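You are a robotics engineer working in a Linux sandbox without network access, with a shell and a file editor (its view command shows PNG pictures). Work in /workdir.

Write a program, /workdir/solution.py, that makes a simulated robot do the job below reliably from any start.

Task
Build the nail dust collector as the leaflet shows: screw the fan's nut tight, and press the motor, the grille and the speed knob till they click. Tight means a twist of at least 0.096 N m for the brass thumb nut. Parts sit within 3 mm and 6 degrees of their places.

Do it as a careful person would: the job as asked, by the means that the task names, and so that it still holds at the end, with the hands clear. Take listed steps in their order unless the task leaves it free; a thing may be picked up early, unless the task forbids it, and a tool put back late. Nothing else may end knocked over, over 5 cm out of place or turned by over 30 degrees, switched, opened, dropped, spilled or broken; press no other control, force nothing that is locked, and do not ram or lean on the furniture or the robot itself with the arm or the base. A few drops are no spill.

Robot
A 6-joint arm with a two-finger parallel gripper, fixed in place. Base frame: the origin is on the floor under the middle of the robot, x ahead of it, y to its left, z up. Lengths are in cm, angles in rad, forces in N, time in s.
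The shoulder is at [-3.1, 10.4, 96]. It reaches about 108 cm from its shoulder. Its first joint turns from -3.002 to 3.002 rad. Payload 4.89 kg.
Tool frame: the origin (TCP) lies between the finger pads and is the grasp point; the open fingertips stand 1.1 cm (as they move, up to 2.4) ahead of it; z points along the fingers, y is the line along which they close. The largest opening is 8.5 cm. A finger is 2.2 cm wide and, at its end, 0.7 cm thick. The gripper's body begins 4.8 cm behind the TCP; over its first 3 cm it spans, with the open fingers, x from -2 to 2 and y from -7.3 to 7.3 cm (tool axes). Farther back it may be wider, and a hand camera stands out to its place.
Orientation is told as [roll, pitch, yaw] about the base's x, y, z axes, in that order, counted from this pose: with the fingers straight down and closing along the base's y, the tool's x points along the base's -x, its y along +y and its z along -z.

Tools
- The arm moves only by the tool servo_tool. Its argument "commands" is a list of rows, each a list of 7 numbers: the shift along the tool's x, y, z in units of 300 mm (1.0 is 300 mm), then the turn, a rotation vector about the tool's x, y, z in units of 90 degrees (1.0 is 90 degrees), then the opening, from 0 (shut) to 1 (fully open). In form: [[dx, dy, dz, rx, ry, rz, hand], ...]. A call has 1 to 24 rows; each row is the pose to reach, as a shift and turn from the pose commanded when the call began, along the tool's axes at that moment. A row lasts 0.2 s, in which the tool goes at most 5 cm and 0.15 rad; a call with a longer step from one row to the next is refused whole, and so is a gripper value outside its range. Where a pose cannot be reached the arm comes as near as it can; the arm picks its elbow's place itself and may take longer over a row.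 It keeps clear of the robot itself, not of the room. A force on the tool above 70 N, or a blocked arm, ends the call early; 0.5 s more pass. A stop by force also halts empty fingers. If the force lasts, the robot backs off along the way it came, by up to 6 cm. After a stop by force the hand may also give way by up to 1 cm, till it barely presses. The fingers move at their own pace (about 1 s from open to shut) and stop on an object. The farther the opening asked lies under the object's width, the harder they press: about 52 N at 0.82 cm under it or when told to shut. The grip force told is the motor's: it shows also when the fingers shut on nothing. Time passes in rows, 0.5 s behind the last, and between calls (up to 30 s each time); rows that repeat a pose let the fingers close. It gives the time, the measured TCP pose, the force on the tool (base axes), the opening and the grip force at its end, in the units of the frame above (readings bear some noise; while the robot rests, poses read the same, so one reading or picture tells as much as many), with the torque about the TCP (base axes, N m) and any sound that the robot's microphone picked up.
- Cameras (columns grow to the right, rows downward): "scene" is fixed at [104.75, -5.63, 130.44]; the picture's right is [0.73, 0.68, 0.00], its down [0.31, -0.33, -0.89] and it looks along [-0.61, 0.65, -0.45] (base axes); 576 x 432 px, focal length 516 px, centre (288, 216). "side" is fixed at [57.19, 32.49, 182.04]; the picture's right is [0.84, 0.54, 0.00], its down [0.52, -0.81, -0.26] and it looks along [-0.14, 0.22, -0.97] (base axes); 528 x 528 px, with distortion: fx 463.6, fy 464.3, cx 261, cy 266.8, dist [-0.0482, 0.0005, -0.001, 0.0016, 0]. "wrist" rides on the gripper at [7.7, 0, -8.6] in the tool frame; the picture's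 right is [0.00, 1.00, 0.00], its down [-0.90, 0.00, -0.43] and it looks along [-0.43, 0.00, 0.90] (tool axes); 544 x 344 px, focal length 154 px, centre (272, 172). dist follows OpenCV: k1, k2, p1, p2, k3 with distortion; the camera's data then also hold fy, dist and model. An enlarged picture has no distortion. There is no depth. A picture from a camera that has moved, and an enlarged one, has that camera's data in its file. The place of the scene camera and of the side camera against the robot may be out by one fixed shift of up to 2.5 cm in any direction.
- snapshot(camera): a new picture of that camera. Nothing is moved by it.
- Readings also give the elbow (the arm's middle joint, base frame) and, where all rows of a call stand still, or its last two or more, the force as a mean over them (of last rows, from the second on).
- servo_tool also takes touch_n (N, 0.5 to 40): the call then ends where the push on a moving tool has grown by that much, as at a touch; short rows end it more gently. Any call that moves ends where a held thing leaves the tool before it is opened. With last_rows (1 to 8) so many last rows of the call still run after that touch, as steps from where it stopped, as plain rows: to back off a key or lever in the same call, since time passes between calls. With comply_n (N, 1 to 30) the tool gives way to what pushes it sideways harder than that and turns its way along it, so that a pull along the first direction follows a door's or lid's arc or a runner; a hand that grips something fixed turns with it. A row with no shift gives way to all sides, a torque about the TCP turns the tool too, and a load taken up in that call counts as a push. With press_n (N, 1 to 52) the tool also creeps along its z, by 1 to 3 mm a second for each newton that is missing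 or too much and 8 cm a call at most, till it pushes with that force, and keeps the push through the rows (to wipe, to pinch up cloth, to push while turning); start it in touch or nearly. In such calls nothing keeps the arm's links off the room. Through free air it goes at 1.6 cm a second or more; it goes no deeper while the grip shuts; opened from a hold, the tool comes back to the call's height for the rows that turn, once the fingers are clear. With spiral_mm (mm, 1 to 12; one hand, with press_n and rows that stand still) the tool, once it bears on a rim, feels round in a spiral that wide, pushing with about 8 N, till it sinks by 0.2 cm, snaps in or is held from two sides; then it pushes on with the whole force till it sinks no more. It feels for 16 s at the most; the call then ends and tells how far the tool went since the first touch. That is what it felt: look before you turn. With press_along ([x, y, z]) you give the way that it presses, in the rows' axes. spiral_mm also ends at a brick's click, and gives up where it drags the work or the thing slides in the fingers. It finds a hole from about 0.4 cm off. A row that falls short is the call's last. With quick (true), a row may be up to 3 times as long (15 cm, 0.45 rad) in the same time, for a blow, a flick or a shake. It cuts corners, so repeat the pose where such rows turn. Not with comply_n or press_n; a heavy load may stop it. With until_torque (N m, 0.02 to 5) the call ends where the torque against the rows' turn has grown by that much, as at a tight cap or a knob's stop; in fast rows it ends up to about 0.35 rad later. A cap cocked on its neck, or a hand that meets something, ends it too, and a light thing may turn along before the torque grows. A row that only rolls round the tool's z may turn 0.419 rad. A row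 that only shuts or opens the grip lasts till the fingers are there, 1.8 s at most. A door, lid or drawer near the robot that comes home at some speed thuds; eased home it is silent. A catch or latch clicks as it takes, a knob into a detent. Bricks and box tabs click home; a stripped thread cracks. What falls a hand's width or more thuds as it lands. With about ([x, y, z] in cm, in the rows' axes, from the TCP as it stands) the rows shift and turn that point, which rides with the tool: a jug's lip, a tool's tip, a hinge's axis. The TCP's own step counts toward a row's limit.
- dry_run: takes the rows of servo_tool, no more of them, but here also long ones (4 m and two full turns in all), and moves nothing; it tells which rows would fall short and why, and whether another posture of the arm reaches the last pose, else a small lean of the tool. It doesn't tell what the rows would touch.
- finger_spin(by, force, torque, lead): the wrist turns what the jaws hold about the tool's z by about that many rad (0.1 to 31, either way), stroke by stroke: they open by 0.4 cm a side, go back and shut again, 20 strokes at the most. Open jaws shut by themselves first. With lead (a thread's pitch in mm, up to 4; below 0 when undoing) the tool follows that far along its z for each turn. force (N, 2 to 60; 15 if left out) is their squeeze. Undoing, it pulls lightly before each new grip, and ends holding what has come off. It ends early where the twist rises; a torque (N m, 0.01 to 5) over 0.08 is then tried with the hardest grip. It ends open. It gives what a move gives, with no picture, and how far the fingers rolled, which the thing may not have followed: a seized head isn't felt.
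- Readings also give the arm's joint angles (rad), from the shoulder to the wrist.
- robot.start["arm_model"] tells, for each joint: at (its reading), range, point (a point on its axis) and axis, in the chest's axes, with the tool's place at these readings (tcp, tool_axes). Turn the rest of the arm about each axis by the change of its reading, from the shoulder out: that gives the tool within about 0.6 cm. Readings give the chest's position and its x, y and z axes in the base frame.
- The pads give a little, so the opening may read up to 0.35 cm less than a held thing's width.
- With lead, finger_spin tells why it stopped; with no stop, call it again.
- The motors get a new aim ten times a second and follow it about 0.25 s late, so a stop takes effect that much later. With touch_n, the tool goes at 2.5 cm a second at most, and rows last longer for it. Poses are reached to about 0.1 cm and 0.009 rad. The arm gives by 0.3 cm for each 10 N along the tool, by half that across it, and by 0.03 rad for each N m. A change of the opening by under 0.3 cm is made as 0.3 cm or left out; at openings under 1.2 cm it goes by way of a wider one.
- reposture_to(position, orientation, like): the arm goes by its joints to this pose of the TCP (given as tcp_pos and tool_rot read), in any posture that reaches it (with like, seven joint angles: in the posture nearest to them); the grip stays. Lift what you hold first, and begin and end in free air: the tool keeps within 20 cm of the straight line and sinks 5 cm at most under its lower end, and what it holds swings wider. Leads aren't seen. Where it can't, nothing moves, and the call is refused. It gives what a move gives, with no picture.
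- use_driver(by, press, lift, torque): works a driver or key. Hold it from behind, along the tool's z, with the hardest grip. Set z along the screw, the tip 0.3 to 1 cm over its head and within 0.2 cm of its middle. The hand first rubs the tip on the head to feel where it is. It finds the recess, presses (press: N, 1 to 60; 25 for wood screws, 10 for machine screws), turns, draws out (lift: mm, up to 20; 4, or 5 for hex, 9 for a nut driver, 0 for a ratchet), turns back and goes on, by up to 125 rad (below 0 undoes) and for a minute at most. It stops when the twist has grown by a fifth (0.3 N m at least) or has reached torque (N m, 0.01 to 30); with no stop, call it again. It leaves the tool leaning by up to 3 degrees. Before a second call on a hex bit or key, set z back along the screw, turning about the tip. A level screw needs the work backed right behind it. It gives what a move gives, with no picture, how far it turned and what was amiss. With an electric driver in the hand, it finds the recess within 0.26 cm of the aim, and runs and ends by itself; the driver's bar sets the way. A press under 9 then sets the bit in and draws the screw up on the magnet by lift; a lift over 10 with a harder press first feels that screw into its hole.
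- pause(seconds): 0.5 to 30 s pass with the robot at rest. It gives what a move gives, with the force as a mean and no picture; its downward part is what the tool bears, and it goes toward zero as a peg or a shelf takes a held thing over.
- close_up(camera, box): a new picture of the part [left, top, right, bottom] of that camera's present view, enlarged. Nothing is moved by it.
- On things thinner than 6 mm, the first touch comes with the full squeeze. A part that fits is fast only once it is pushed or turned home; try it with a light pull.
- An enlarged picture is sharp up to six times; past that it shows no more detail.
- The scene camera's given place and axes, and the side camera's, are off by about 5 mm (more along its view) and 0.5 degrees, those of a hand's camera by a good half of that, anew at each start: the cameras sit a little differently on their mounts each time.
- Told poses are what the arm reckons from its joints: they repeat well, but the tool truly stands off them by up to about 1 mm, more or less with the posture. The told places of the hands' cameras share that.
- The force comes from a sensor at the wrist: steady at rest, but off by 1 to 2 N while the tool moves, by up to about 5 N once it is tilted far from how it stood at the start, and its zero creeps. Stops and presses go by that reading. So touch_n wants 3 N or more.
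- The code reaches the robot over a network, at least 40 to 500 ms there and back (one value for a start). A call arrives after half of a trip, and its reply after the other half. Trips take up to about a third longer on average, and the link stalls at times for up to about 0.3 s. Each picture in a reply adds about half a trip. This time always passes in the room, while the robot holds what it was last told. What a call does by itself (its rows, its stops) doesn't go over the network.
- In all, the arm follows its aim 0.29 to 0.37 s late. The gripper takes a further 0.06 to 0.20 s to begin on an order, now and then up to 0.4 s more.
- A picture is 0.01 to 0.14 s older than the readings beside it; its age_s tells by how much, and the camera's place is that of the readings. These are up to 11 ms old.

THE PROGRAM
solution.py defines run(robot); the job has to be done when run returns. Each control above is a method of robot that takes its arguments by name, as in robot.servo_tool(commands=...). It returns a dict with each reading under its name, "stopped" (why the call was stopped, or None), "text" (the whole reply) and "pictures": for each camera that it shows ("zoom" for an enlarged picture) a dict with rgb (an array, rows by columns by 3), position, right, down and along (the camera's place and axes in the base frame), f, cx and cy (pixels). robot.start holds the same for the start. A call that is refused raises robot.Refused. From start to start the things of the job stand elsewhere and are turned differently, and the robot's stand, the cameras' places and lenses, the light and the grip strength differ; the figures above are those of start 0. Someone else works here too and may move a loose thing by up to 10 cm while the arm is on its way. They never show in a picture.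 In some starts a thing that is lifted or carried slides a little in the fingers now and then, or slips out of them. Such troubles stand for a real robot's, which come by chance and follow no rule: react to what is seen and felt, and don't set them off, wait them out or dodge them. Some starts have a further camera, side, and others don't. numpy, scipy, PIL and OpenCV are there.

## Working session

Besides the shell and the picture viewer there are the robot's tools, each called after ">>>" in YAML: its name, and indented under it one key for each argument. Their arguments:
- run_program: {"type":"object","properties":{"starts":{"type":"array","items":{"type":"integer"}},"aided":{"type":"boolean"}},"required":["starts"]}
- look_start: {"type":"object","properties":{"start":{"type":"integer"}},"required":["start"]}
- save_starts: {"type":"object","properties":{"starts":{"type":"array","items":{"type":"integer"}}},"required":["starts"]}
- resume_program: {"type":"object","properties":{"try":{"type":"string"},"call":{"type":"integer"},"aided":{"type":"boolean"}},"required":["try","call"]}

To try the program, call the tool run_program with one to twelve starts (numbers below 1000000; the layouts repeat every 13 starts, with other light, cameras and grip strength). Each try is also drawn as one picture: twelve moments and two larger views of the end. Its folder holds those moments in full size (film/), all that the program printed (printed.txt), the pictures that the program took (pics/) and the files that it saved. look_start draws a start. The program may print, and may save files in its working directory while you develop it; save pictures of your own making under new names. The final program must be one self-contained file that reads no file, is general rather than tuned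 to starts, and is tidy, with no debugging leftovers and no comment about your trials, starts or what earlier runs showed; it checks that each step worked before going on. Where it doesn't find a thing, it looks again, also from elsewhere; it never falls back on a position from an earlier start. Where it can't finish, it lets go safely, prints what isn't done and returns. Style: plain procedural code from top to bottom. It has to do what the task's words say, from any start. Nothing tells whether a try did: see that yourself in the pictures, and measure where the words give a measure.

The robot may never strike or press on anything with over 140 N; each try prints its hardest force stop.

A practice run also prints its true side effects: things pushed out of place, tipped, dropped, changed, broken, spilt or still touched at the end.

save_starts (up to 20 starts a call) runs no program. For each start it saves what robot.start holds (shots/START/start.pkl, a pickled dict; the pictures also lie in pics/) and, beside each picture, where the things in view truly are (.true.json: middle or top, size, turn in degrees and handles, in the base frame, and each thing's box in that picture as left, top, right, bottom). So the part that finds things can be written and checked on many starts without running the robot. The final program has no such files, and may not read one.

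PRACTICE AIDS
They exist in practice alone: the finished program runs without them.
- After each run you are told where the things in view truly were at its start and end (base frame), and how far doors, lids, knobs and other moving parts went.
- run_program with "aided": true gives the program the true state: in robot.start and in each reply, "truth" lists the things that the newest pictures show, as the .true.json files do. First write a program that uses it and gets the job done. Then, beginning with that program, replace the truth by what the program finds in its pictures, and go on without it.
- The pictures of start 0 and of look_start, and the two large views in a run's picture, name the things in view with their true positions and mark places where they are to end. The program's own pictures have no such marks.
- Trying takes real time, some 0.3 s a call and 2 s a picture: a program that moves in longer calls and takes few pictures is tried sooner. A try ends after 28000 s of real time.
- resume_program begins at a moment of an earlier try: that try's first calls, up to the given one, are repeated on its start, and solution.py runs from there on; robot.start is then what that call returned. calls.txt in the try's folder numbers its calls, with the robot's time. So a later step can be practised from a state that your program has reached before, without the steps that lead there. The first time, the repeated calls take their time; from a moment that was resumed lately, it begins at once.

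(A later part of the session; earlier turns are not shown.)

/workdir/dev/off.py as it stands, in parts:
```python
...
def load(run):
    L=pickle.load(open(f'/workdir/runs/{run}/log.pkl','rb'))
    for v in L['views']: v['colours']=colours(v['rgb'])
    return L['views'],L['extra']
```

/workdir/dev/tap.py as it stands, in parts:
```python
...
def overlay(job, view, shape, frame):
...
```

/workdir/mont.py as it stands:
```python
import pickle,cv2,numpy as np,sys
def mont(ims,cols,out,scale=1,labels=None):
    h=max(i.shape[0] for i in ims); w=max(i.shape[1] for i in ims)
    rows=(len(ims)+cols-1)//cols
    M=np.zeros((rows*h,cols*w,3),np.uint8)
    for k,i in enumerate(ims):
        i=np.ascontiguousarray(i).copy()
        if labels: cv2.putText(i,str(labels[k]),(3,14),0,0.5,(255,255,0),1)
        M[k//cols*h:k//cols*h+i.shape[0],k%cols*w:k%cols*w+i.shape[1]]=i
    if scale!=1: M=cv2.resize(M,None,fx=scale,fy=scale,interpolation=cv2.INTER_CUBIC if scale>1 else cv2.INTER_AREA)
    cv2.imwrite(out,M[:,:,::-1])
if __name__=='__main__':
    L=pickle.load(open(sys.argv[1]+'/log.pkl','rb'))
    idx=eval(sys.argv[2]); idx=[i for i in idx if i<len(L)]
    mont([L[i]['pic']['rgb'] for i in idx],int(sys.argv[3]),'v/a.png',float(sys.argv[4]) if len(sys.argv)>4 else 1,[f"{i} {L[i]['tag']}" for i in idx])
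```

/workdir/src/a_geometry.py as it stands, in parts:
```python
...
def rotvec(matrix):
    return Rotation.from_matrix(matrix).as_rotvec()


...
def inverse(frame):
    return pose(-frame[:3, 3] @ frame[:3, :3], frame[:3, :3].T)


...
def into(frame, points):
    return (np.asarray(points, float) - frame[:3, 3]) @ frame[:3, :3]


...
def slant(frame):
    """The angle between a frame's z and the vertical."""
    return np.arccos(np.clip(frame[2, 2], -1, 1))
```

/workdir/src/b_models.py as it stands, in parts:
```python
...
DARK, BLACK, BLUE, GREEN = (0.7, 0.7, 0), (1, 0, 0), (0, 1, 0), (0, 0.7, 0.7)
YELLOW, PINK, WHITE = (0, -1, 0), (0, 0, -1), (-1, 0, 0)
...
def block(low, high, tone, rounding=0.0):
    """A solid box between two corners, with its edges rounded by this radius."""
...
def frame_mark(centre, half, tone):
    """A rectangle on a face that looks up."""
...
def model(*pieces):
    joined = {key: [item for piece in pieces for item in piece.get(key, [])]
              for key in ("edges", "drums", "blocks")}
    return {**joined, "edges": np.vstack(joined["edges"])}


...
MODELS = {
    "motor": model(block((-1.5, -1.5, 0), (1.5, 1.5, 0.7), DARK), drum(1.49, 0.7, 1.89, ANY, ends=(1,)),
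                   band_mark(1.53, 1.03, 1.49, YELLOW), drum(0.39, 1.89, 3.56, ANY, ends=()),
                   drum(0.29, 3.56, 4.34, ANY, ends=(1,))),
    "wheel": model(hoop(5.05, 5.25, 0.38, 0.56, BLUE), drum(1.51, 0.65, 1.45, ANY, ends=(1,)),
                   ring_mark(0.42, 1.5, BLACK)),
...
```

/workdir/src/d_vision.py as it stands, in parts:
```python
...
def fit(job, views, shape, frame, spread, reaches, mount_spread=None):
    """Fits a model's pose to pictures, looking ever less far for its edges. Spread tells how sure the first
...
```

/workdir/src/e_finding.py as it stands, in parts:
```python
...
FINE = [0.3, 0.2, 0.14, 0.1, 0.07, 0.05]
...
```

```bash
cd /workdir && cat dev/tap.py dev/truth.py dev/x_d.py dev/off.py dev/show.py; cat /tmp/t4.py; cat /tmp/t7.py
```

```text
# ================= DEV ONLY =================
import pickle as _pk, time as _tm
np.set_printoptions(precision=3, suppress=True, linewidth=200)
LOG = []
_send, _photo, _fit = send, photo, fit
VERBOSE = True
def short(reply):
    skip = ('time','tcp_pos','tool_rot','ft_force','torque','gripper_width','grasp_force','joint','elbow','chest','mean force')
    return ' | '.join(l.replace("the force on the tool changed by as much as was asked; the commanded pose now lies on the row's line, as far along as the tool got",'touch') for l in reply['text'].splitlines() if not l.startswith(skip))
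def tell(job, reply, what):
    job['truth'] = reply.get('truth', job.get('truth'))
    if VERBOSE or reply['stopped'] or short(reply):
        print(f"  [{job['robot'].n}] t={reply['time']:.0f} {what} p={job['tool'][:3,3]} F={job['force']} w={job['width']} gf={reply['grasp_force']} {short(reply)}")
def send(job, poses, **o):
    r = _send(job, poses, **o)
    e = job['tool'][:3,3]-poses[-1][:3,3]; a = rotvec(job['tool'][:3,:3]@poses[-1][:3,:3].T)
    tell(job, r, f"servo{len(poses)} { {k:v for k,v in o.items() if k!='press_along'} or ''} e={np.round(e,2)} a={length(a):.3f}")
    return r
def photo(job, points):
    v = _photo(job, points)
    v['n'] = job['robot'].n
    v['truth'] = job['robot'].truth
    LOG.append({k: x for k, x in v.items() if k != 'colours'})
    return v
class Tap:
    def __init__(s, robot): s.r = robot; s.n = 0; s.start = robot.start; s.Refused = robot.Refused; s.truth = robot.start.get('truth')
    def __getattr__(s, k):
        f = getattr(s.r, k)
        def g(**kw):
            s.n += 1
            out = f(**kw)
            if out.get('truth'): s.truth = out['truth']
            return out
        return g
def overlay(job, view, shape, frame):
    im = view['rgb'].copy(); eye = camera_of(job, view)[:3,3]
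    P = out_of(frame, visible_edges(shape, into(frame, eye))[:,:3]); keep = np.ones(len(P), bool)
    if shape['blocks'] or shape['drums']:
        for f, o in view['blockers']: keep &= ~hidden(o, into(f, P), into(f, eye))
    if 'housing' in job: keep &= ~hidden_by_housing(job['housing'], P, eye)
    for u in project(job, view, P[keep]):
        if abs(u).max() < 3000: cv2.circle(im, tuple(np.round(u*16).astype(int).tolist()), 16, (255,0,0), -1, cv2.LINE_AA, 4)
    return im
def dump(extra=None):
    _pk.dump(dict(views=LOG, extra=extra), open('log.pkl', 'wb'))
def new_job(robot):
    job = {'robot': Tap(robot), 'clicks': 0, 'grip': 8.5, 'mount': CAMERA_MOUNT.copy()}
    job['arm'] = arm_lengths(robot.start['arm_model'], robot.start['chest position'])
    record(job, robot.start)
    return job
def true_of(job, word):
    return next((t for t in job['robot'].truth if word in t['name']), None)
import json as _json
WORD={'motor':'fan motor','wheel':'fan wheel','nut':'thumb nut','guard':'finger guard','filter':'pleated','grille':'top grille','knob':'speed knob','pad':'wrist pad'}
def truth_frame(name,t,H=None):
    c=np.array(t['centre'],float); y=np.radians(t['yaw']); tl=np.radians(t['tilt'])
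    if name=='motor' and tl>1: A=rot(z=y)@rot(y=tl)
    elif tl>.03 and H is not None:
        l=into(H,c); d=[abs(l[0]-31.5),abs(l[0]+31.5),abs(l[1]+22.7),abs(l[1]-8.3)]; out=[0,np.pi,-np.pi/2,np.pi/2][int(np.argmin(d))]
        A=rot(z=out)@rot(y=tl)@rot(z=y-out)
    else: A=rot(z=y)
    return pose(c-A[:,2]*PARTS[name]['height']/2,A)
HXY={0:(47,70.67),1:(42,80.67),2:(47,60.67),3:(42,65.67),4:(42,75.67),5:(47,65.67),6:(47,65.67),7:(47,75.67),8:(47,75.67),9:(52,65.67),10:(57,65.67),11:(52,70.67),12:(47,60.67)}
def truth_job(st):
    S=_pk.load(open(f'/workdir/shots/{st}/start.pkl','rb')); T=_json.load(open(f'/workdir/shots/{st}/pics/000_side.true.json'))['things']
    H=pose([*HXY[st%13],81.0]); job={'fitted':[],'housing':H,'board':BOARD_BOX,'mount':CAMERA_MOUNT,'arm':arm_lengths(S['arm_model'],S['chest position'])}
    job['places']={n:truth_frame(n,next(t for t in T if w in t['name']),H) for n,w in WORD.items()}
    return job

VERBOSE=False
def short(reply):
    skip = ('time','tcp_pos','tool_rot','ft_force','torque','gripper_width','grasp_force','joint','elbow','chest','mean force')
    t=' | '.join(l for l in reply['text'].splitlines() if not l.startswith(skip))
    if 'changed by as much as was asked' in t and 'heard' not in t: return 'touch'
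    return t[:260]
def tell(job, reply, what):
    job['truth'] = reply.get('truth', job.get('truth'))
    s=short(reply)
    if s and s!='touch': print(f"    [{job['robot'].n}] {what} F={np.round(job['force'],1)} w={job['width']} {s}")
_refit,_recognise,_look,_pick,_pih,_lower,_press,_plan,_survey,_run,_fh,_record=refit,recognise,look_closely,pick,pose_in_hand,lower_onto,press,plan,survey,run,find_housing,record
def mark(views,name,F,q,phase):
    for v in views:
        for l in LOG:
            if l['n']==v['n']: l.update(name=name,F=F,q=q,tag=f"{name} {phase} q{q:.2f}",phase=phase)
def loc(job,F): return np.round(into(job['housing'],F[:3,3]),2)
def refit(job,name,views,frame,*a):
    F,q=_refit(job,name,views,frame,*a); job['last']=(F,q,views)
    if job.get('phase') in('pre','hand'): mark(views[-1:],name,F,q,job['phase'])
    return F,q
def look_closely(job,name,guess):
    job['phase']='look'; ok=_look(job,name,guess); F=job['places'][name] if ok else guess
    q=_refit(job,name,job['views'],F,.02,.005,FINE[-2:])[1]; mark(job['views'],name,F,q,'look')
    for l in LOG[-2:]: l['guess']=guess
    t=job['robot'].truth and true_of(job,WORD[name])
    print(f"[{job['robot'].n}] {name} look {ok} q{q:.2f} at {loc(job,F)} slant {slant(F):.2f}",('err',np.round(out_of(F,PARTS[name]['height']/2*UP)-t['centre'],2),t['tilt']) if t else '')
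    return ok
def plan(job,name):
    g,goals,final=_plan(job,name)
    print('  plan',None if g is None else f"lean {np.degrees(np.arccos(min(1,-g[0][2,2]))):.0f} roll {posture(job,g[0])['roll']:.1f} w {g[1]}",'final' if final else 'REST')
    return g,goals,final
def pick(job,name,*a):
    job['phase']='pre'; h=_pick(job,name,*a); print(f"  [{job['robot'].n}] pick {'ok' if h is not None else 'FAILED'} preq {job['last'][1]:.2f} w {job['width']}"); return h
def pose_in_hand(job,name,held):
    job['phase']='hand'; h=_pih(job,name,held); LOG[-1]['held']=held
    print(f"  [{job['robot'].n}] hand q{job['last'][1]:.2f}",'LOST' if h is None else f"{np.round(h[:3,3]-held[:3,3],2)} {np.round(rotvec(h[:3,:3]@held[:3,:3].T),3)}"); return h
def lower_onto(job,name,held,*a):
    h=_lower(job,name,held,*a); job['h']=h
    print(f"  [{job['robot'].n}] touch",'LOST' if h is None else f"{loc(job,job['tool']@h)} F {np.round(job['force'],1)}"); return h
def press(job,force,**o):
    r=_press(job,force,**o)
    if force>1 and job.get('h') is not None: print(f"  [{job['robot'].n}] press {force} {o or ''} {loc(job,job['tool']@job['h'])} F {np.round(job['force'],1)}")
    return r
def survey(job,st):
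    job['phase']='survey'; n=len(LOG); c=_survey(job,st)
    for l in LOG[n:]: l['phase']='survey'
    print(f"[{job['robot'].n}] survey",{k:len(v) for k,v in c.items() if len(v)!=1}); return c
def record(job,reply):
    r=_record(job,reply)
    if 'fingers rolled' in reply: print(f"  [{job['robot'].n}] spin tips {loc(job,job['tool'])-[0,0,tip_reach(2.2)]} {short(reply)}")
    return r
JOB=[]
def find_housing(job):
    JOB.append(job); ok=_fh(job); print('housing',ok and (job['housing'][:3,3],round(job['housing'][1,0],4),job['mount'][:3,3]-CAMERA_MOUNT[:3,3])); return ok
def run(robot):
    import io,contextlib,traceback
    buf=io.StringIO()
    try:
        with contextlib.redirect_stdout(buf): _run(Tap(robot))
    except Exception: buf.write(traceback.format_exc())
    try:
        T=robot.snapshot(camera='wrist').get('truth'); TT={n:next((t for t in T or [] if w in t['name']),None) for n,w in {**WORD,'housing':'housing'}.items()}
        if TT['housing']: buf.write('END '+str(TT['housing']['centre'])+str(TT['housing']['yaw'])+' '+' '.join(f"{n}{np.round(np.array(t['centre'])-TT['housing']['centre']-[0,2.28,2.6],2)}{t['tilt']}" for n,t in TT.items() if t and n!='housing')+'\n')
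    except Exception: pass
    open('dev.txt','w').write(buf.getvalue())
    job=JOB[-1]; dump(dict(H=job.get('housing'),mount=job['mount'],arm=job['arm'],places=job['places'])); JOB.clear(); LOG.clear()
    print([l for l in buf.getvalue().splitlines() if not l.startswith('END')][-1],job['robot'].n)
# offline helpers
import pickle,sys,glob
sys.path.insert(0,'/workdir')
src=''.join(open(f).read() for f in sorted(glob.glob('/workdir/src/*.py')))+open('/workdir/dev/tap.py').read()
exec(compile(src,'src','exec'))
from mont import mont
def load(run):
    L=pickle.load(open(f'/workdir/runs/{run}/log.pkl','rb'))
    for v in L['views']: v['colours']=colours(v['rgb'])
    return L['views'],L['extra']
# usage: show.py RUN "filter expr on v,i" [cols] [scale]
exec(open('/workdir/dev/off.py').read())
V,E=load(sys.argv[1]); job={'mount':E['mount'],'housing':E['H']}
W=[(i,v) for i,v in enumerate(V) if eval(sys.argv[2],{'i':i,'name':v.get('name'),'phase':v.get('phase'),'n':v['n']})][:12]
mont([overlay(job,v,MODELS[v['name']],v['F']) if 'F' in v else v['rgb'] for i,v in W],int(sys.argv[3]) if len(sys.argv)>3 else 3,'/workdir/v/a.png',float(sys.argv[4]) if len(sys.argv)>4 else 1,[f"{i} [{v['n']}] {v.get('tag','')}" for i,v in W])
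exec(open('/workdir/dev/off.py').read()); exec(open('/workdir/dev/truth.py').read())
import time
for st in range(13):
    job=truth_job(st); line=[]; t=time.time()
    for name in PARTS:
        for k in range(4):
            F=job['places'][name]; g,goals,final=plan(job,name)
            if g is None: line.append(name+' NONE'); break
            held=inverse(g[0])@F; G,c=best_goal(job,name,held,g[1],goals); T=G@inverse(held)
            line.append(f"{name if k==0 else ''}{'' if final else '*'}:{np.degrees(np.arccos(-g[0][2,2])):.0f}/{posture(job,g[0])['roll']:.1f}"+('' if final else f">{np.round(into(job['housing'],G[:3,3])[:2])}{np.degrees(np.arccos(-T[2,2])):.0f}/{posture(job,T)['roll']:.1f}"))
            job['places'][name]=G
            if final: job['fitted'].append(name); break
    print(st,' '.join(line),round(time.time()-t,1))
exec(open('/workdir/dev/off.py').read()); exec(open('/workdir/dev/truth.py').read())
import time
for st in (14,15,16,17,18,19,20,22,23,24,25):
    V,E=load(f'012_start{st}'); job={'mount':E['mount'],'housing':E['H'],'board':BOARD_BOX,'well floor':WELL_FLOOR,'places':{}}
    W=[v for v in V if v.get('phase')=='survey']; line=[]; t=time.time(); M=[colour_map(job,v) for v in W]
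    for name in LOOKS:
        c=into(E['H'],E['T'][name]['centre']); C=likely_spots(job,M,name); R=[recognise(job,name,W,s) for s,m in C]
        best=max(range(len(C)),key=lambda i:R[i][1]+C[i][1]); job['places'][name]=R[best][0]
        e=length(out_of(R[best][0],PARTS[name]['height']/2*UP)-E['T'][name]['centre'])
        line.append(f"{name}[e{e:.1f}] "+','.join(f"{'*' if length(s-c[:2])<2 else ''}{m:.2f}/{r[1]:.2f}" for (s,m),r in zip(C,R)))
    print(st,' | '.join(line),round(time.time()-t,1))
```

```bash
cd /workdir && for d in runs/015_start{5,6,8,9,11,12}; do echo "== $d"; sed -n '/pad look/,$p' $d/dev.txt | cut -c1-170; done; python3 - <<'E'
exec(open('/workdir/dev/off.py').read())
ims=[];tags=[]
for st in (5,6,8,9):
    V,E=load(f'015_start{st}'); job={'mount':E['mount'],'housing':E['H']}
    v=[v for v in V if v.get('name')=='pad' and v.get('phase')=='hand'][0]
    ims.append(overlay(job,v,MODELS['pad'],v['tool']@v['held'])); tags.append(f'{st} expected')
mont(ims,2,'/workdir/v/a.png',1.6,tags)
E
```

```text
== runs/015_start5
[243] pad look True q0.81 at [ -6.87 -22.43  -6.33] slant 0.04 ('err', array([-0.11,  0.02, -0.05]), 0)
  plan lean 2 roll 1.2 w 3.4 final
  [248] pick ok preq 0.80 w 3.44
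  [250] hand q0.69 [-0.2   0.01  0.03] [ 0.01   0.009 -0.004]
  [252] touch [ 0.08 -9.29 -0.3 ] F [2.3 0.3 0. ]
  [253] press 7  [ 0.14 -9.27 -0.35] F [3.6 0.5 5.4]
    [254] servo5 {'press_n': 7, 'spiral_mm': 3} e=[ 0.01  0.01 -0.46] a=0.015 F=[0.1 1.6 5.2] w=3.39 the tool went since the first touch: [0.01, 0.01, -0.46] | stopped in
  [254] press 7 {'spiral_mm': 3} [ 0.18 -9.29 -0.76] F [0.1 1.6 5.2]
[260] pad look True q0.86 at [-0.08 -9.32 -0.85] slant 0.00 ('err', array([-0.16,  0.06, -0.08]), 0)
The dust collector is built.
END [47.0, 63.4, 78.4]0.0 motor[ 0.    0.02 -3.4 ]0 wheel[ 0.   -0.18 -2.9 ]0 nut[ 0.    0.02 -1.6 ]0 guard[ 0.    0.02 -0.2 ]0 filter[0.   0.02 0.6 ]0 grille[0.   0.02 1
== runs/015_start6
[222] pad look True q0.94 at [-11.12 -19.78  -6.23] slant 0.00 ('err', array([ 0.02, -0.02, -0.04]), 0)
  plan lean 0 roll 0.4 w 3.4 final
  [227] pick ok preq 0.81 w 3.39
  [230] hand q0.75 [-0.22  0.03  0.17] [-0.002  0.01   0.   ]
  [232] touch [ 0.04 -9.39 -0.19] F [0.3 0.4 0.3]
  [233] press 7  [-0.   -9.37 -0.31] F [-2.8 -0.5  5.8]
    [234] servo5 {'press_n': 7, 'spiral_mm': 3} e=[-0.1   0.02 -0.55] a=0.001 F=[-1.3  0.7  5.7] w=3.39 the tool went since the first touch: [-0.08, 0.0, -0.54] | stopped
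  [234] press 7 {'spiral_mm': 3} [-0.1  -9.35 -0.86] F [-1.3  0.7  5.7]
[240] pad look True q0.89 at [ 0.05 -9.37 -0.81] slant 0.00 ('err', array([-0.07,  0.05, -0.11]), 0)
The dust collector is built.
END [47.0, 63.4, 78.4]0.0 motor[ 0.    0.02 -3.4 ]0 wheel[ 0.    0.12 -2.9 ]0 nut[ 0.    0.02 -1.6 ]0 guard[ 0.1   0.02 -0.2 ]0 filter[0.1  0.02 0.6 ]0 grille[0.   0.02 1
== runs/015_start8
[221] pad look True q0.88 at [ -6.46 -18.38  -6.22] slant 0.00 ('err', array([-0.01,  0.07, -0.01]), 0)
  plan lean 0 roll 0.8 w 3.4 final
  [226] pick ok preq 0.76 w 3.4
  [228] hand q0.68 [-0.26  0.02  0.11] [ 0.002 -0.017  0.002]
  [230] touch [ 0.03 -9.32 -0.27] F [0.2 1.1 0.7]
  [231] press 7  [ 0.03 -9.31 -0.29] F [-0.4  0.   5.5]
    [232] servo5 {'press_n': 7, 'spiral_mm': 3} e=[ 0.12 -0.01 -0.58] a=0.048 F=[-0.2  0.2  6.1] w=3.4 the tool went since the first touch: [0.13, 0.01, -0.58] | stopped 
  [232] press 7 {'spiral_mm': 3} [ 0.32 -9.31 -0.61] F [-0.2  0.2  6.1]
[238] pad look True q0.87 at [-0.05 -9.29 -0.8 ] slant 0.00 ('err', array([-0.06,  0.02, -0.09]), 0)
The dust collector is built.
END [47.0, 73.4, 78.4]0.0 motor[ 0.    0.02 -3.4 ]0 wheel[-0.1   0.12 -2.9 ]0 nut[ 0.    0.02 -1.6 ]0 guard[ 0.1   0.02 -0.2 ]0 filter[0.   0.02 0.6 ]0 grille[0.   0.02 1
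== runs/015_start9
[241] pad look True q0.78 at [ -9.74 -20.52  -6.21] slant 0.00 ('err', array([-0.01,  0.02,  0.02]), 0)
  plan lean 0 roll -1.7 w 3.4 final
  [246] pick ok preq 0.90 w 3.4
  [249] hand q0.73 [-0.25  0.03  0.1 ] [ 0.    -0.033 -0.004]
  [251] touch [-0.01 -9.3  -0.31] F [ 0.5 -0.2  0.9]
  [252] press 7  [ 0.   -9.28 -0.34] F [-0.2 -1.2  6.1]
    [253] servo5 {'press_n': 7, 'spiral_mm': 3} e=[ 0.08  0.03 -0.56] a=0.061 F=[ 0.2 -1.4  6.1] w=3.4 the tool went since the first touch: [0.1, 0.03, -0.55] | stopped i
  [253] press 7 {'spiral_mm': 3} [ 0.3  -9.29 -0.58] F [ 0.2 -1.4  6.1]
[259] pad look True q0.94 at [-0.04 -9.28 -0.8 ] slant 0.00 ('err', array([-0.06,  0.01, -0.07]), 0)
The dust collector is built.
END [52.0, 63.4, 78.4]0.0 motor[ 0.    0.02 -3.4 ]0 wheel[ 0.2   0.02 -2.9 ]0 nut[ 0.    0.02 -1.6 ]0 guard[ 0.    0.02 -0.2 ]0 filter[0.   0.02 0.6 ]0 grille[0.   0.02 1
== runs/015_start11
[236] pad look True q0.77 at [ -8.21 -19.09  -6.26] slant 0.05 ('err', array([ 0.05, -0.1 , -0.06]), 0)
  plan lean 3 roll 0.1 w 3.4 final
  [241] pick ok preq 0.81 w 3.44
  [243] hand q0.70 [-0.16  0.05  0.1 ] [-0.013  0.013 -0.004]
  [245] touch [ 0.12 -9.32 -0.23] F [2.8 0.4 1.6]
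  [246] press 7  [ 0.11 -9.32 -0.25] F [3.6 0.6 5.5]
    [247] servo5 {'press_n': 7, 'spiral_mm': 3} e=[ 0.1   0.02 -0.55] a=0.006 F=[ 2.1 -0.4  5.7] w=3.44 the tool went since the first touch: [0.08, 0.0, -0.55] | stopped 
  [247] press 7 {'spiral_mm': 3} [ 0.22 -9.32 -0.79] F [ 2.1 -0.4  5.7]
[253] pad look True q0.90 at [-0.06 -9.33 -0.79] slant 0.00 ('err', array([-0.01,  0.01, -0.09]), 0)
The dust collector is built.
END [52.0, 68.4, 78.4]0.0 motor[ 0.    0.02 -3.4 ]0 wheel[ 0.    0.12 -2.9 ]0 nut[ 0.    0.02 -1.6 ]0 guard[ 0.1  -0.08 -0.2 ]0 filter[ 0.   -0.08  0.6 ]0 grille[0.   0.0
== runs/015_start12
[223] pad look True q0.96 at [ -6.49 -18.39  -6.25] slant 0.00 ('err', array([-0.02, -0.01, -0.06]), 0)
  plan lean 0 roll 0.6 w 3.4 final
  [228] pick ok preq 0.78 w 3.4
  [230] hand q0.69 [-0.21 -0.    0.1 ] [-0.    -0.001 -0.001]
  [232] touch [ 0.06 -9.36 -0.21] F [0.1 0.6 0.8]
  [233] press 7  [ 0.14 -9.32 -0.28] F [2.1 0.6 4.7]
    [234] servo5 {'press_n': 7, 'spiral_mm': 3} e=[ 0.07  0.09 -0.52] a=0.012 F=[0.4 1.1 6. ] w=3.4 the tool went since the first touch: [0.08, 0.08, -0.5] | stopped in r
  [234] press 7 {'spiral_mm': 3} [ 0.17 -9.22 -0.86] F [0.4 1.1 6. ]
[240] pad look True q0.93 at [-0.05 -9.07 -0.77] slant 0.12 ('err', array([-0.07,  0.04, -0.09]), 0)
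  plan lean 9 roll 0.6 w 3.4 final
  [245] pick ok preq 0.96 w 3.48
  [247] hand q0.96 [-0.1  -0.06  0.11] [ 0.017 -0.002  0.   ]
  [249] touch [ 0.03 -9.28 -0.41] F [-0.9  1.5 -0.6]
  [250] press 7  [-0.03 -9.2  -0.67] F [-0.3  3.5  3.5]
[256] pad look True q0.91 at [-0.04 -9.06 -0.81] slant 0.13 ('err', array([-0.06,  0.04, -0.14]), 0)
  plan lean 9 roll 0.6 w 3.4 final
  [261] pick ok preq 0.95 w 3.48
  [263] hand q0.96 [-0.06 -0.04  0.12] [ 0.019 -0.001 -0.   ]
  [265] touch [-0.01 -9.22 -0.48] F [-0.6  3.2 -1.9]
  [266] press 7  [-0.   -9.19 -0.71] F [-1.4  3.4  3.9]
[272] pad look True q0.86 at [-0.01 -9.21 -0.81] slant 0.00 ('err', array([-0.02,  0.04, -0.12]), 0)
The dust collector is built.
END [47.0, 58.4, 78.4]0.0 motor[ 0.    0.02 -3.4 ]0 wheel[-0.1   0.12 -2.9 ]0 nut[ 0.    0.02 -1.6 ]0 guard[ 0.1   0.02 -0.2 ]0 filter[0.   0.02 0.6 ]0 grille[0.   0.02 1
```

View /workdir/v/a.png

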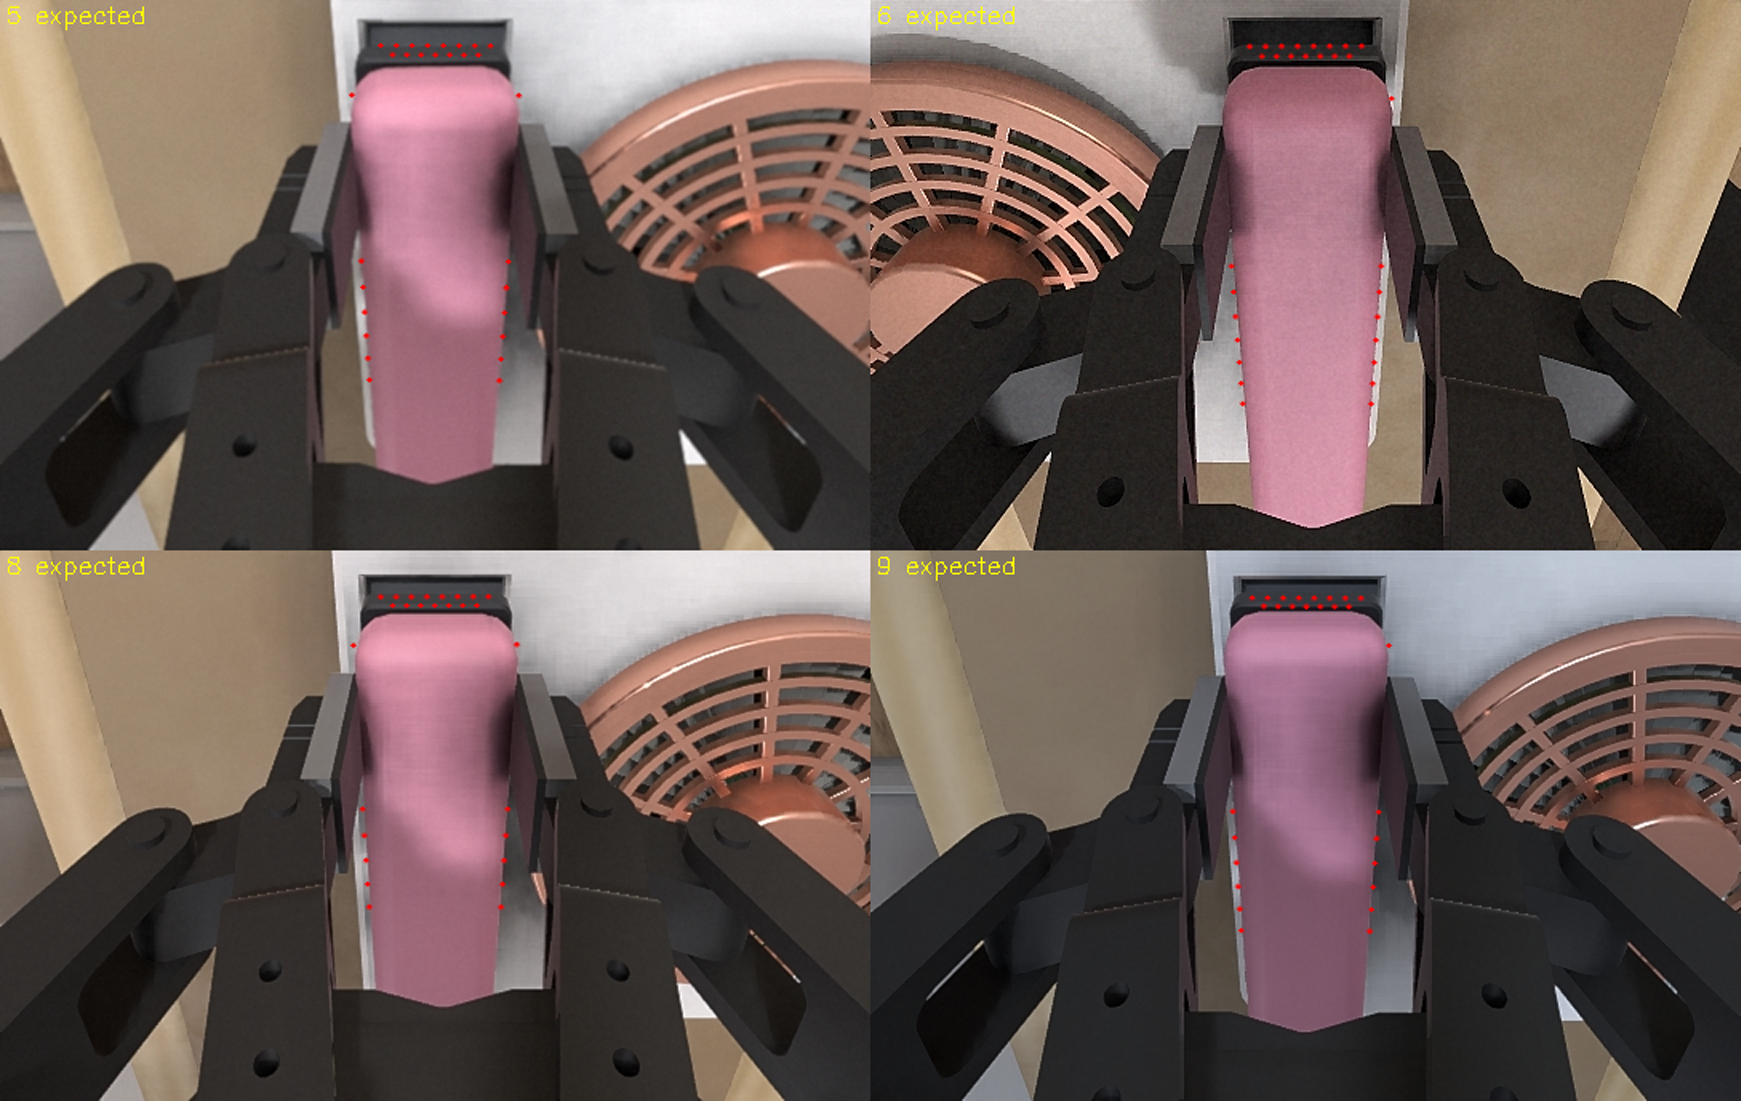

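```bash
cd /workdir && cat > /tmp/pad.py <<'E'
exec(open('/workdir/dev/off.py').read())
D=[]
for r in ['015_start%d'%s for s in (5,6,8,9,11,12)]+['014_start%d'%s for s in (2,3,4)]:
    V,E=load(r); job={'mount':E['mount'],'housing':E['H']}
    P=[v for v in V if v.get('name')=='pad']
    k=[i for i,v in enumerate(P) if v['phase']=='hand'][0]
    D.append((job,P[k-3:k],P[k],[v for v in P if v['phase']=='look'][-2:]))
def mk(bx,by,cx,cy,lo,hi,r,bh):
    return model(frame_mark((0, 0, 0), (bx, by), DARK), block((-cx, -cy, lo), (cx, cy, hi), PINK, r), {"blocks": [np.array([(-bx, -by, 0), (bx, by, bh)])]})
def ev(p,show=False):
    M=mk(*p); out=[]
    for job,L,h,E in D:
        F,q=fit(job,L,M,L[0]['F'],[.2]*3+[.02]*3,FINE)
        held=h['held']@inverse(L[0]['F'])@F
        G,qh=fit(job,[h],M,h['tool']@held,[.25]*3+[.05]*3,[.5,.4]+FINE)
        S,qs=fit(job,E,M,E[0]['F'],[.2]*3+[.02]*3,FINE)
        d=(inverse(h['tool'])@G)[:3,3]-held[:3,3]
        out.append([q,qh,qs,*d,into(job['housing'],F[:3,3])[2],*into(job['housing'],S[:3,3])])
    out=np.array(out)
    if show: print(out.round(2))
    return out.mean(0)
p=[7.39,1.66,7.5,1.7,.38,2.5,.46,2.2]
print(ev(p))
for lo in (.55,.7,.8,.9):
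  for r in (.46,.6):
    q=list(p); q[4]=lo; q[6]=r; print(lo,r,ev(q))
E
python3 /tmp/pad.py
```

```text
[ 0.843  0.703  0.908 -0.132  0.023  0.169 -6.224 -0.016 -9.32  -0.81 ]
0.55 0.46 [ 0.83   0.705  0.917 -0.061  0.02   0.174 -6.235 -0.021 -9.319 -0.808]
0.55 0.6 [ 0.778  0.724  0.896  0.003  0.017  0.126 -6.155 -0.043 -9.34  -0.749]
0.7 0.46 [ 0.814  0.691  0.922 -0.024  0.017  0.17  -6.238 -0.021 -9.333 -0.818]
0.7 0.6 [ 0.761  0.727  0.851  0.022  0.016  0.119 -6.161 -0.045 -9.346 -0.762]
0.8 0.46 [ 0.803  0.684  0.9   -0.009  0.017  0.166 -6.241 -0.021 -9.335 -0.825]
0.8 0.6 [ 0.746  0.715  0.824  0.033  0.015  0.116 -6.164 -0.044 -9.341 -0.758]
0.9 0.46 [ 0.782  0.677  0.868 -0.001  0.02   0.161 -6.243 -0.021 -9.333 -0.825]
0.9 0.6 [ 0.718  0.713  0.821  0.057  0.014  0.115 -6.166 -0.042 -9.331 -0.744]
```

```bash
cd /workdir && python3 - <<'E'
exec(open('/tmp/pad.py').read().split("p=[7.39")[0])
def sc(p):
    e=ev(p); return e[0]+e[1]+.5*e[2]-1.0*np.hypot(e[3],e[5])-abs(e[6]+6.2),e
p=[7.39,1.66,7.5,1.7,.7,2.5,.46,2.2]; best,e=sc(p)
for step in (.1,.05,.03):
  for it in range(2):
    for i in range(7):
        for s in (1,-1):
            while True:
                q=list(p); q[i]=round(q[i]+s*step*(.5 if i in(1,3) else 1),3); v,ee=sc(q)
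                if v>best+1e-3: p,best,e=q,v,ee
                else: break
    print(p,round(best,3),e)
ev(p,True)
M=mk(*p); ims=[]
for job,L,h,E in D[1:3]:
    F,q=fit(job,L,M,L[0]['F'],[.2]*3+[.02]*3,FINE)
    ims+= [overlay(job,v,M,F) for v in L]
mont(ims,3,'/workdir/v/a.png',1.1,['']*6)
E
```

```text
[7.59, 1.66, 7.5, 1.7, 0.6, 2.4, 0.46, 2.2] 2.072 [ 0.808  0.905  0.979  0.031  0.018  0.126 -6.201  0.042 -9.331 -0.755]
[7.59, 1.66, 7.5, 1.7, 0.5, 2.3, 0.46, 2.2] 2.086 [ 0.769  0.903  0.977  0.067  0.013  0.03  -6.201 -0.016 -9.328 -0.671]
[7.59, 1.635, 7.55, 1.7, 0.5, 2.3, 0.46, 2.2] 2.099 [ 0.759  0.916  0.976  0.05   0.022  0.04  -6.199 -0.006 -9.327 -0.672]
[7.64, 1.635, 7.6, 1.7, 0.5, 2.3, 0.46, 2.2] 2.102 [ 0.757  0.918  0.976  0.041  0.022  0.042 -6.198 -0.001 -9.327 -0.673]
[7.64, 1.65, 7.6, 1.7, 0.5, 2.3, 0.46, 2.2] 2.113 [ 0.759  0.917  0.976  0.03   0.013  0.04  -6.2   -0.001 -9.327 -0.673]
[7.64, 1.65, 7.6, 1.7, 0.5, 2.3, 0.46, 2.2] 2.113 [ 0.759  0.917  0.976  0.03   0.013  0.04  -6.2   -0.001 -9.327 -0.673]
[[ 0.65  0.96  0.98 -0.2   0.02 -0.04 -6.27 -0.08 -9.36 -0.72]
 [ 0.84  0.99  0.98 -0.35  0.02  0.03 -6.2   0.05 -9.35 -0.62]
 [ 0.75  0.88  0.99  0.41  0.06 -0.04 -6.24  0.08 -9.34 -0.62]
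 [ 0.8   0.98  0.97  0.23 -0.01  0.15 -6.03 -0.03 -9.3  -0.66]
 [ 0.66  0.98  0.96 -0.28  0.03  0.07 -6.12 -0.06 -9.34 -0.69]
 [ 0.84  0.97  0.99  0.41 -0.02 -0.1  -6.3  -0.01 -9.27 -0.61]
 [ 0.66  0.56  0.96 -0.11 -0.01  0.29 -6.17  0.01 -9.3  -0.75]
 [ 0.87  0.95  0.99  0.15  0.   -0.02 -6.24  0.05 -9.3  -0.63]
 [ 0.76  0.98  0.97  0.    0.03  0.03 -6.23 -0.02 -9.39 -0.74]]
```

View /workdir/v/a.png

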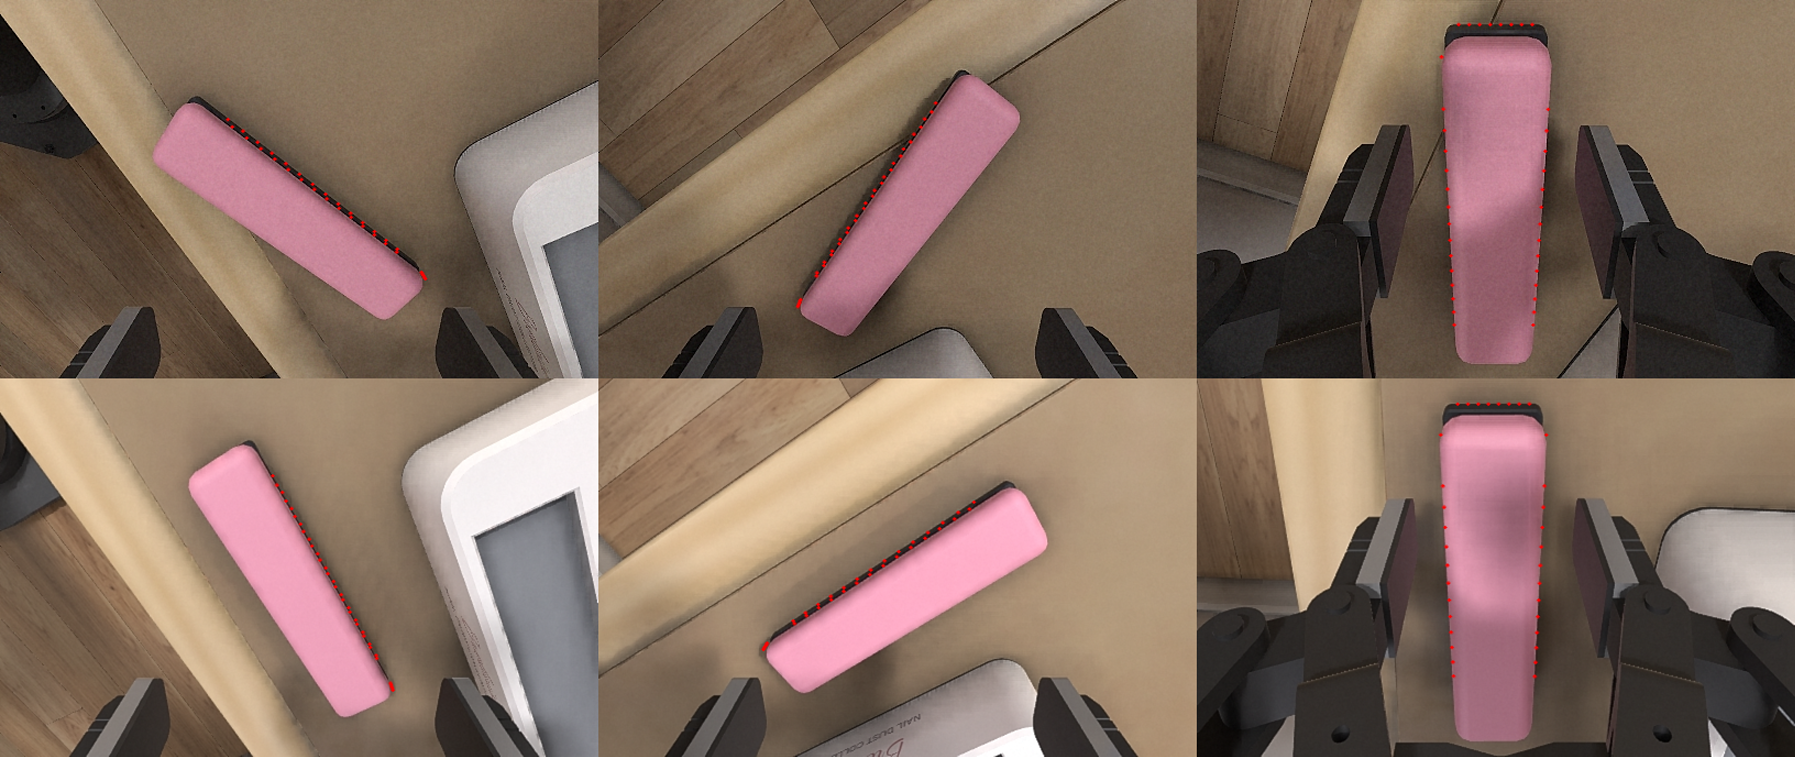

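```bash
cd /workdir && python3 - <<'E'
exec(open('/tmp/pad.py').read().split("def mk")[0])
def mk(bx,by,cx,cy,lo,hi,r):
    k=r*.27
    return model(frame_mark((0, 0, 0), (bx, by), DARK), block((-cx, -cy, lo), (cx, cy, hi), PINK, r), {"blocks": [np.array([(-cx+k+.03, -cy+k+.03, 0), (cx-k-.03, cy-k-.03, hi-k-.03)])]})
def ev(p,show=False):
    M=mk(*p); out=[]
    for job,L,h,E in D:
        F,q=fit(job,L,M,L[0]['F'],[.2]*3+[.02]*3,FINE)
        held=h['held']@inverse(L[0]['F'])@F
        G,qh=fit(job,[h],M,h['tool']@held,[.25]*3+[.05]*3,[.5,.4]+FINE)
        S,qs=fit(job,E,M,E[0]['F'],[.2]*3+[.02]*3,FINE)
        d=(inverse(h['tool'])@G)[:3,3]-held[:3,3]
        e=inverse(h['tool'])@G; a=rotvec(e[:3,:3]@held[:3,:3].T)
        out.append([q,qh,qs,*d,a[1],into(job['housing'],F[:3,3])[2],*into(job['housing'],S[:3,3]),slant(F),slant(S)])
    out=np.array(out)
    if show: print(out.round(2))
    return out
def sc(p):
    o=ev(p); e=o.mean(0); return 2*e[0]+e[1]+.5*e[2]-np.abs(o[:,3]).mean()-.5*np.abs(o[:,5]).mean()-abs(e[7]+6.2),e
p=[7.39,1.66,7.5,1.7,.7,2.5,.46]; best,e=sc(p); print(best,e)
lim=[(7.3,7.52),(1.55,1.72),(7.4,7.55),(1.62,1.74),(.3,1),(2.35,2.6),(.3,.8)]
for step in (.1,.05,.03):
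  for it in range(2):
    for i in range(7):
        for s in (1,-1):
            while True:
                q=list(p); q[i]=round(q[i]+s*step*(.5 if i in(0,1,2,3) else 1),3)
                if not lim[i][0]<=q[i]<=lim[i][1]: break
                v,ee=sc(q)
                if v>best+1e-3: p,best,e=q,v,ee
                else: break
    print(p,round(best,3),e)
ev(p,True)
M=mk(*p); ims=[]
for job,L,h,E in D[1:3]:
    F,q=fit(job,L,M,L[0]['F'],[.2]*3+[.02]*3,FINE)
    ims+= [overlay(job,v,M,F) for v in L[1:]]+[overlay(job,h,M,h['tool']@h['held']@inverse(L[0]['F'])@F)]
mont(ims,3,'/workdir/v/a.png',1.1,['']*6)
E
```

```text
2.4799472400281197 [ 0.798  0.721  0.897 -0.127  0.018  0.181 -0.017 -6.243 -0.014 -9.329 -0.821  0.02   0.015]
[7.39, 1.71, 7.5, 1.7, 0.3, 2.5, 0.56] 2.643 [ 0.829  0.777  0.883 -0.08   0.015  0.159  0.012 -6.155 -0.029 -9.314 -0.745  0.024  0.018]
[7.34, 1.66, 7.55, 1.7, 0.3, 2.5, 0.56] 2.881 [ 0.858  0.906  0.923 -0.109  0.018  0.117 -0.002 -6.19  -0.002 -9.305 -0.79   0.02   0.015]
[7.315, 1.685, 7.55, 1.7, 0.4, 2.5, 0.61] 2.959 [ 0.866  0.959  0.932 -0.065  0.016  0.133 -0.004 -6.154 -0.014 -9.313 -0.751  0.02   0.014]
[7.315, 1.685, 7.55, 1.7, 0.35, 2.55, 0.61] 3.007 [ 0.873  0.961  0.922 -0.064  0.016  0.139  0.003 -6.194 -0.015 -9.306 -0.789  0.021  0.014]
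[7.315, 1.685, 7.55, 1.7, 0.35, 2.55, 0.61] 3.007 [ 0.873  0.961  0.922 -0.064  0.016  0.139  0.003 -6.194 -0.015 -9.306 -0.789  0.021  0.014]
[7.315, 1.685, 7.55, 1.7, 0.35, 2.55, 0.61] 3.007 [ 0.873  0.961  0.922 -0.064  0.016  0.139  0.003 -6.194 -0.015 -9.306 -0.789  0.021  0.014]
[[ 0.81  0.98  0.91 -0.12 -0.    0.02  0.   -6.28 -0.06 -9.33 -0.82  0.04  0.01]
 [ 0.93  0.99  0.91 -0.16 -0.01  0.17 -0.   -6.15  0.05 -9.33 -0.8   0.02  0.01]
 [ 0.88  0.99  0.88 -0.12  0.06  0.14 -0.01 -6.14 -0.05 -9.31 -0.76  0.02  0.01]
 [ 0.84  0.99  0.95 -0.09  0.04  0.13 -0.01 -6.16 -0.03 -9.28 -0.78  0.01  0.01]
 [ 0.83  0.98  0.94 -0.04  0.04  0.09  0.   -6.18 -0.05 -9.32 -0.78  0.04  0.01]
 [ 0.92  0.99  0.92 -0.15  0.01  0.08 -0.01 -6.19 -0.01 -9.24 -0.76  0.01  0.01]
 [ 0.82  0.82  0.95  0.07 -0.02  0.35  0.01 -6.23  0.01 -9.29 -0.82  0.    0.01]
 [ 0.95  0.96  0.89  0.01 -0.01  0.15  0.01 -6.16  0.03 -9.27 -0.75  0.04  0.01]
 [ 0.88  0.95  0.93  0.01  0.02  0.12  0.02 -6.25 -0.01 -9.39 -0.83  0.01  0.05]]
```

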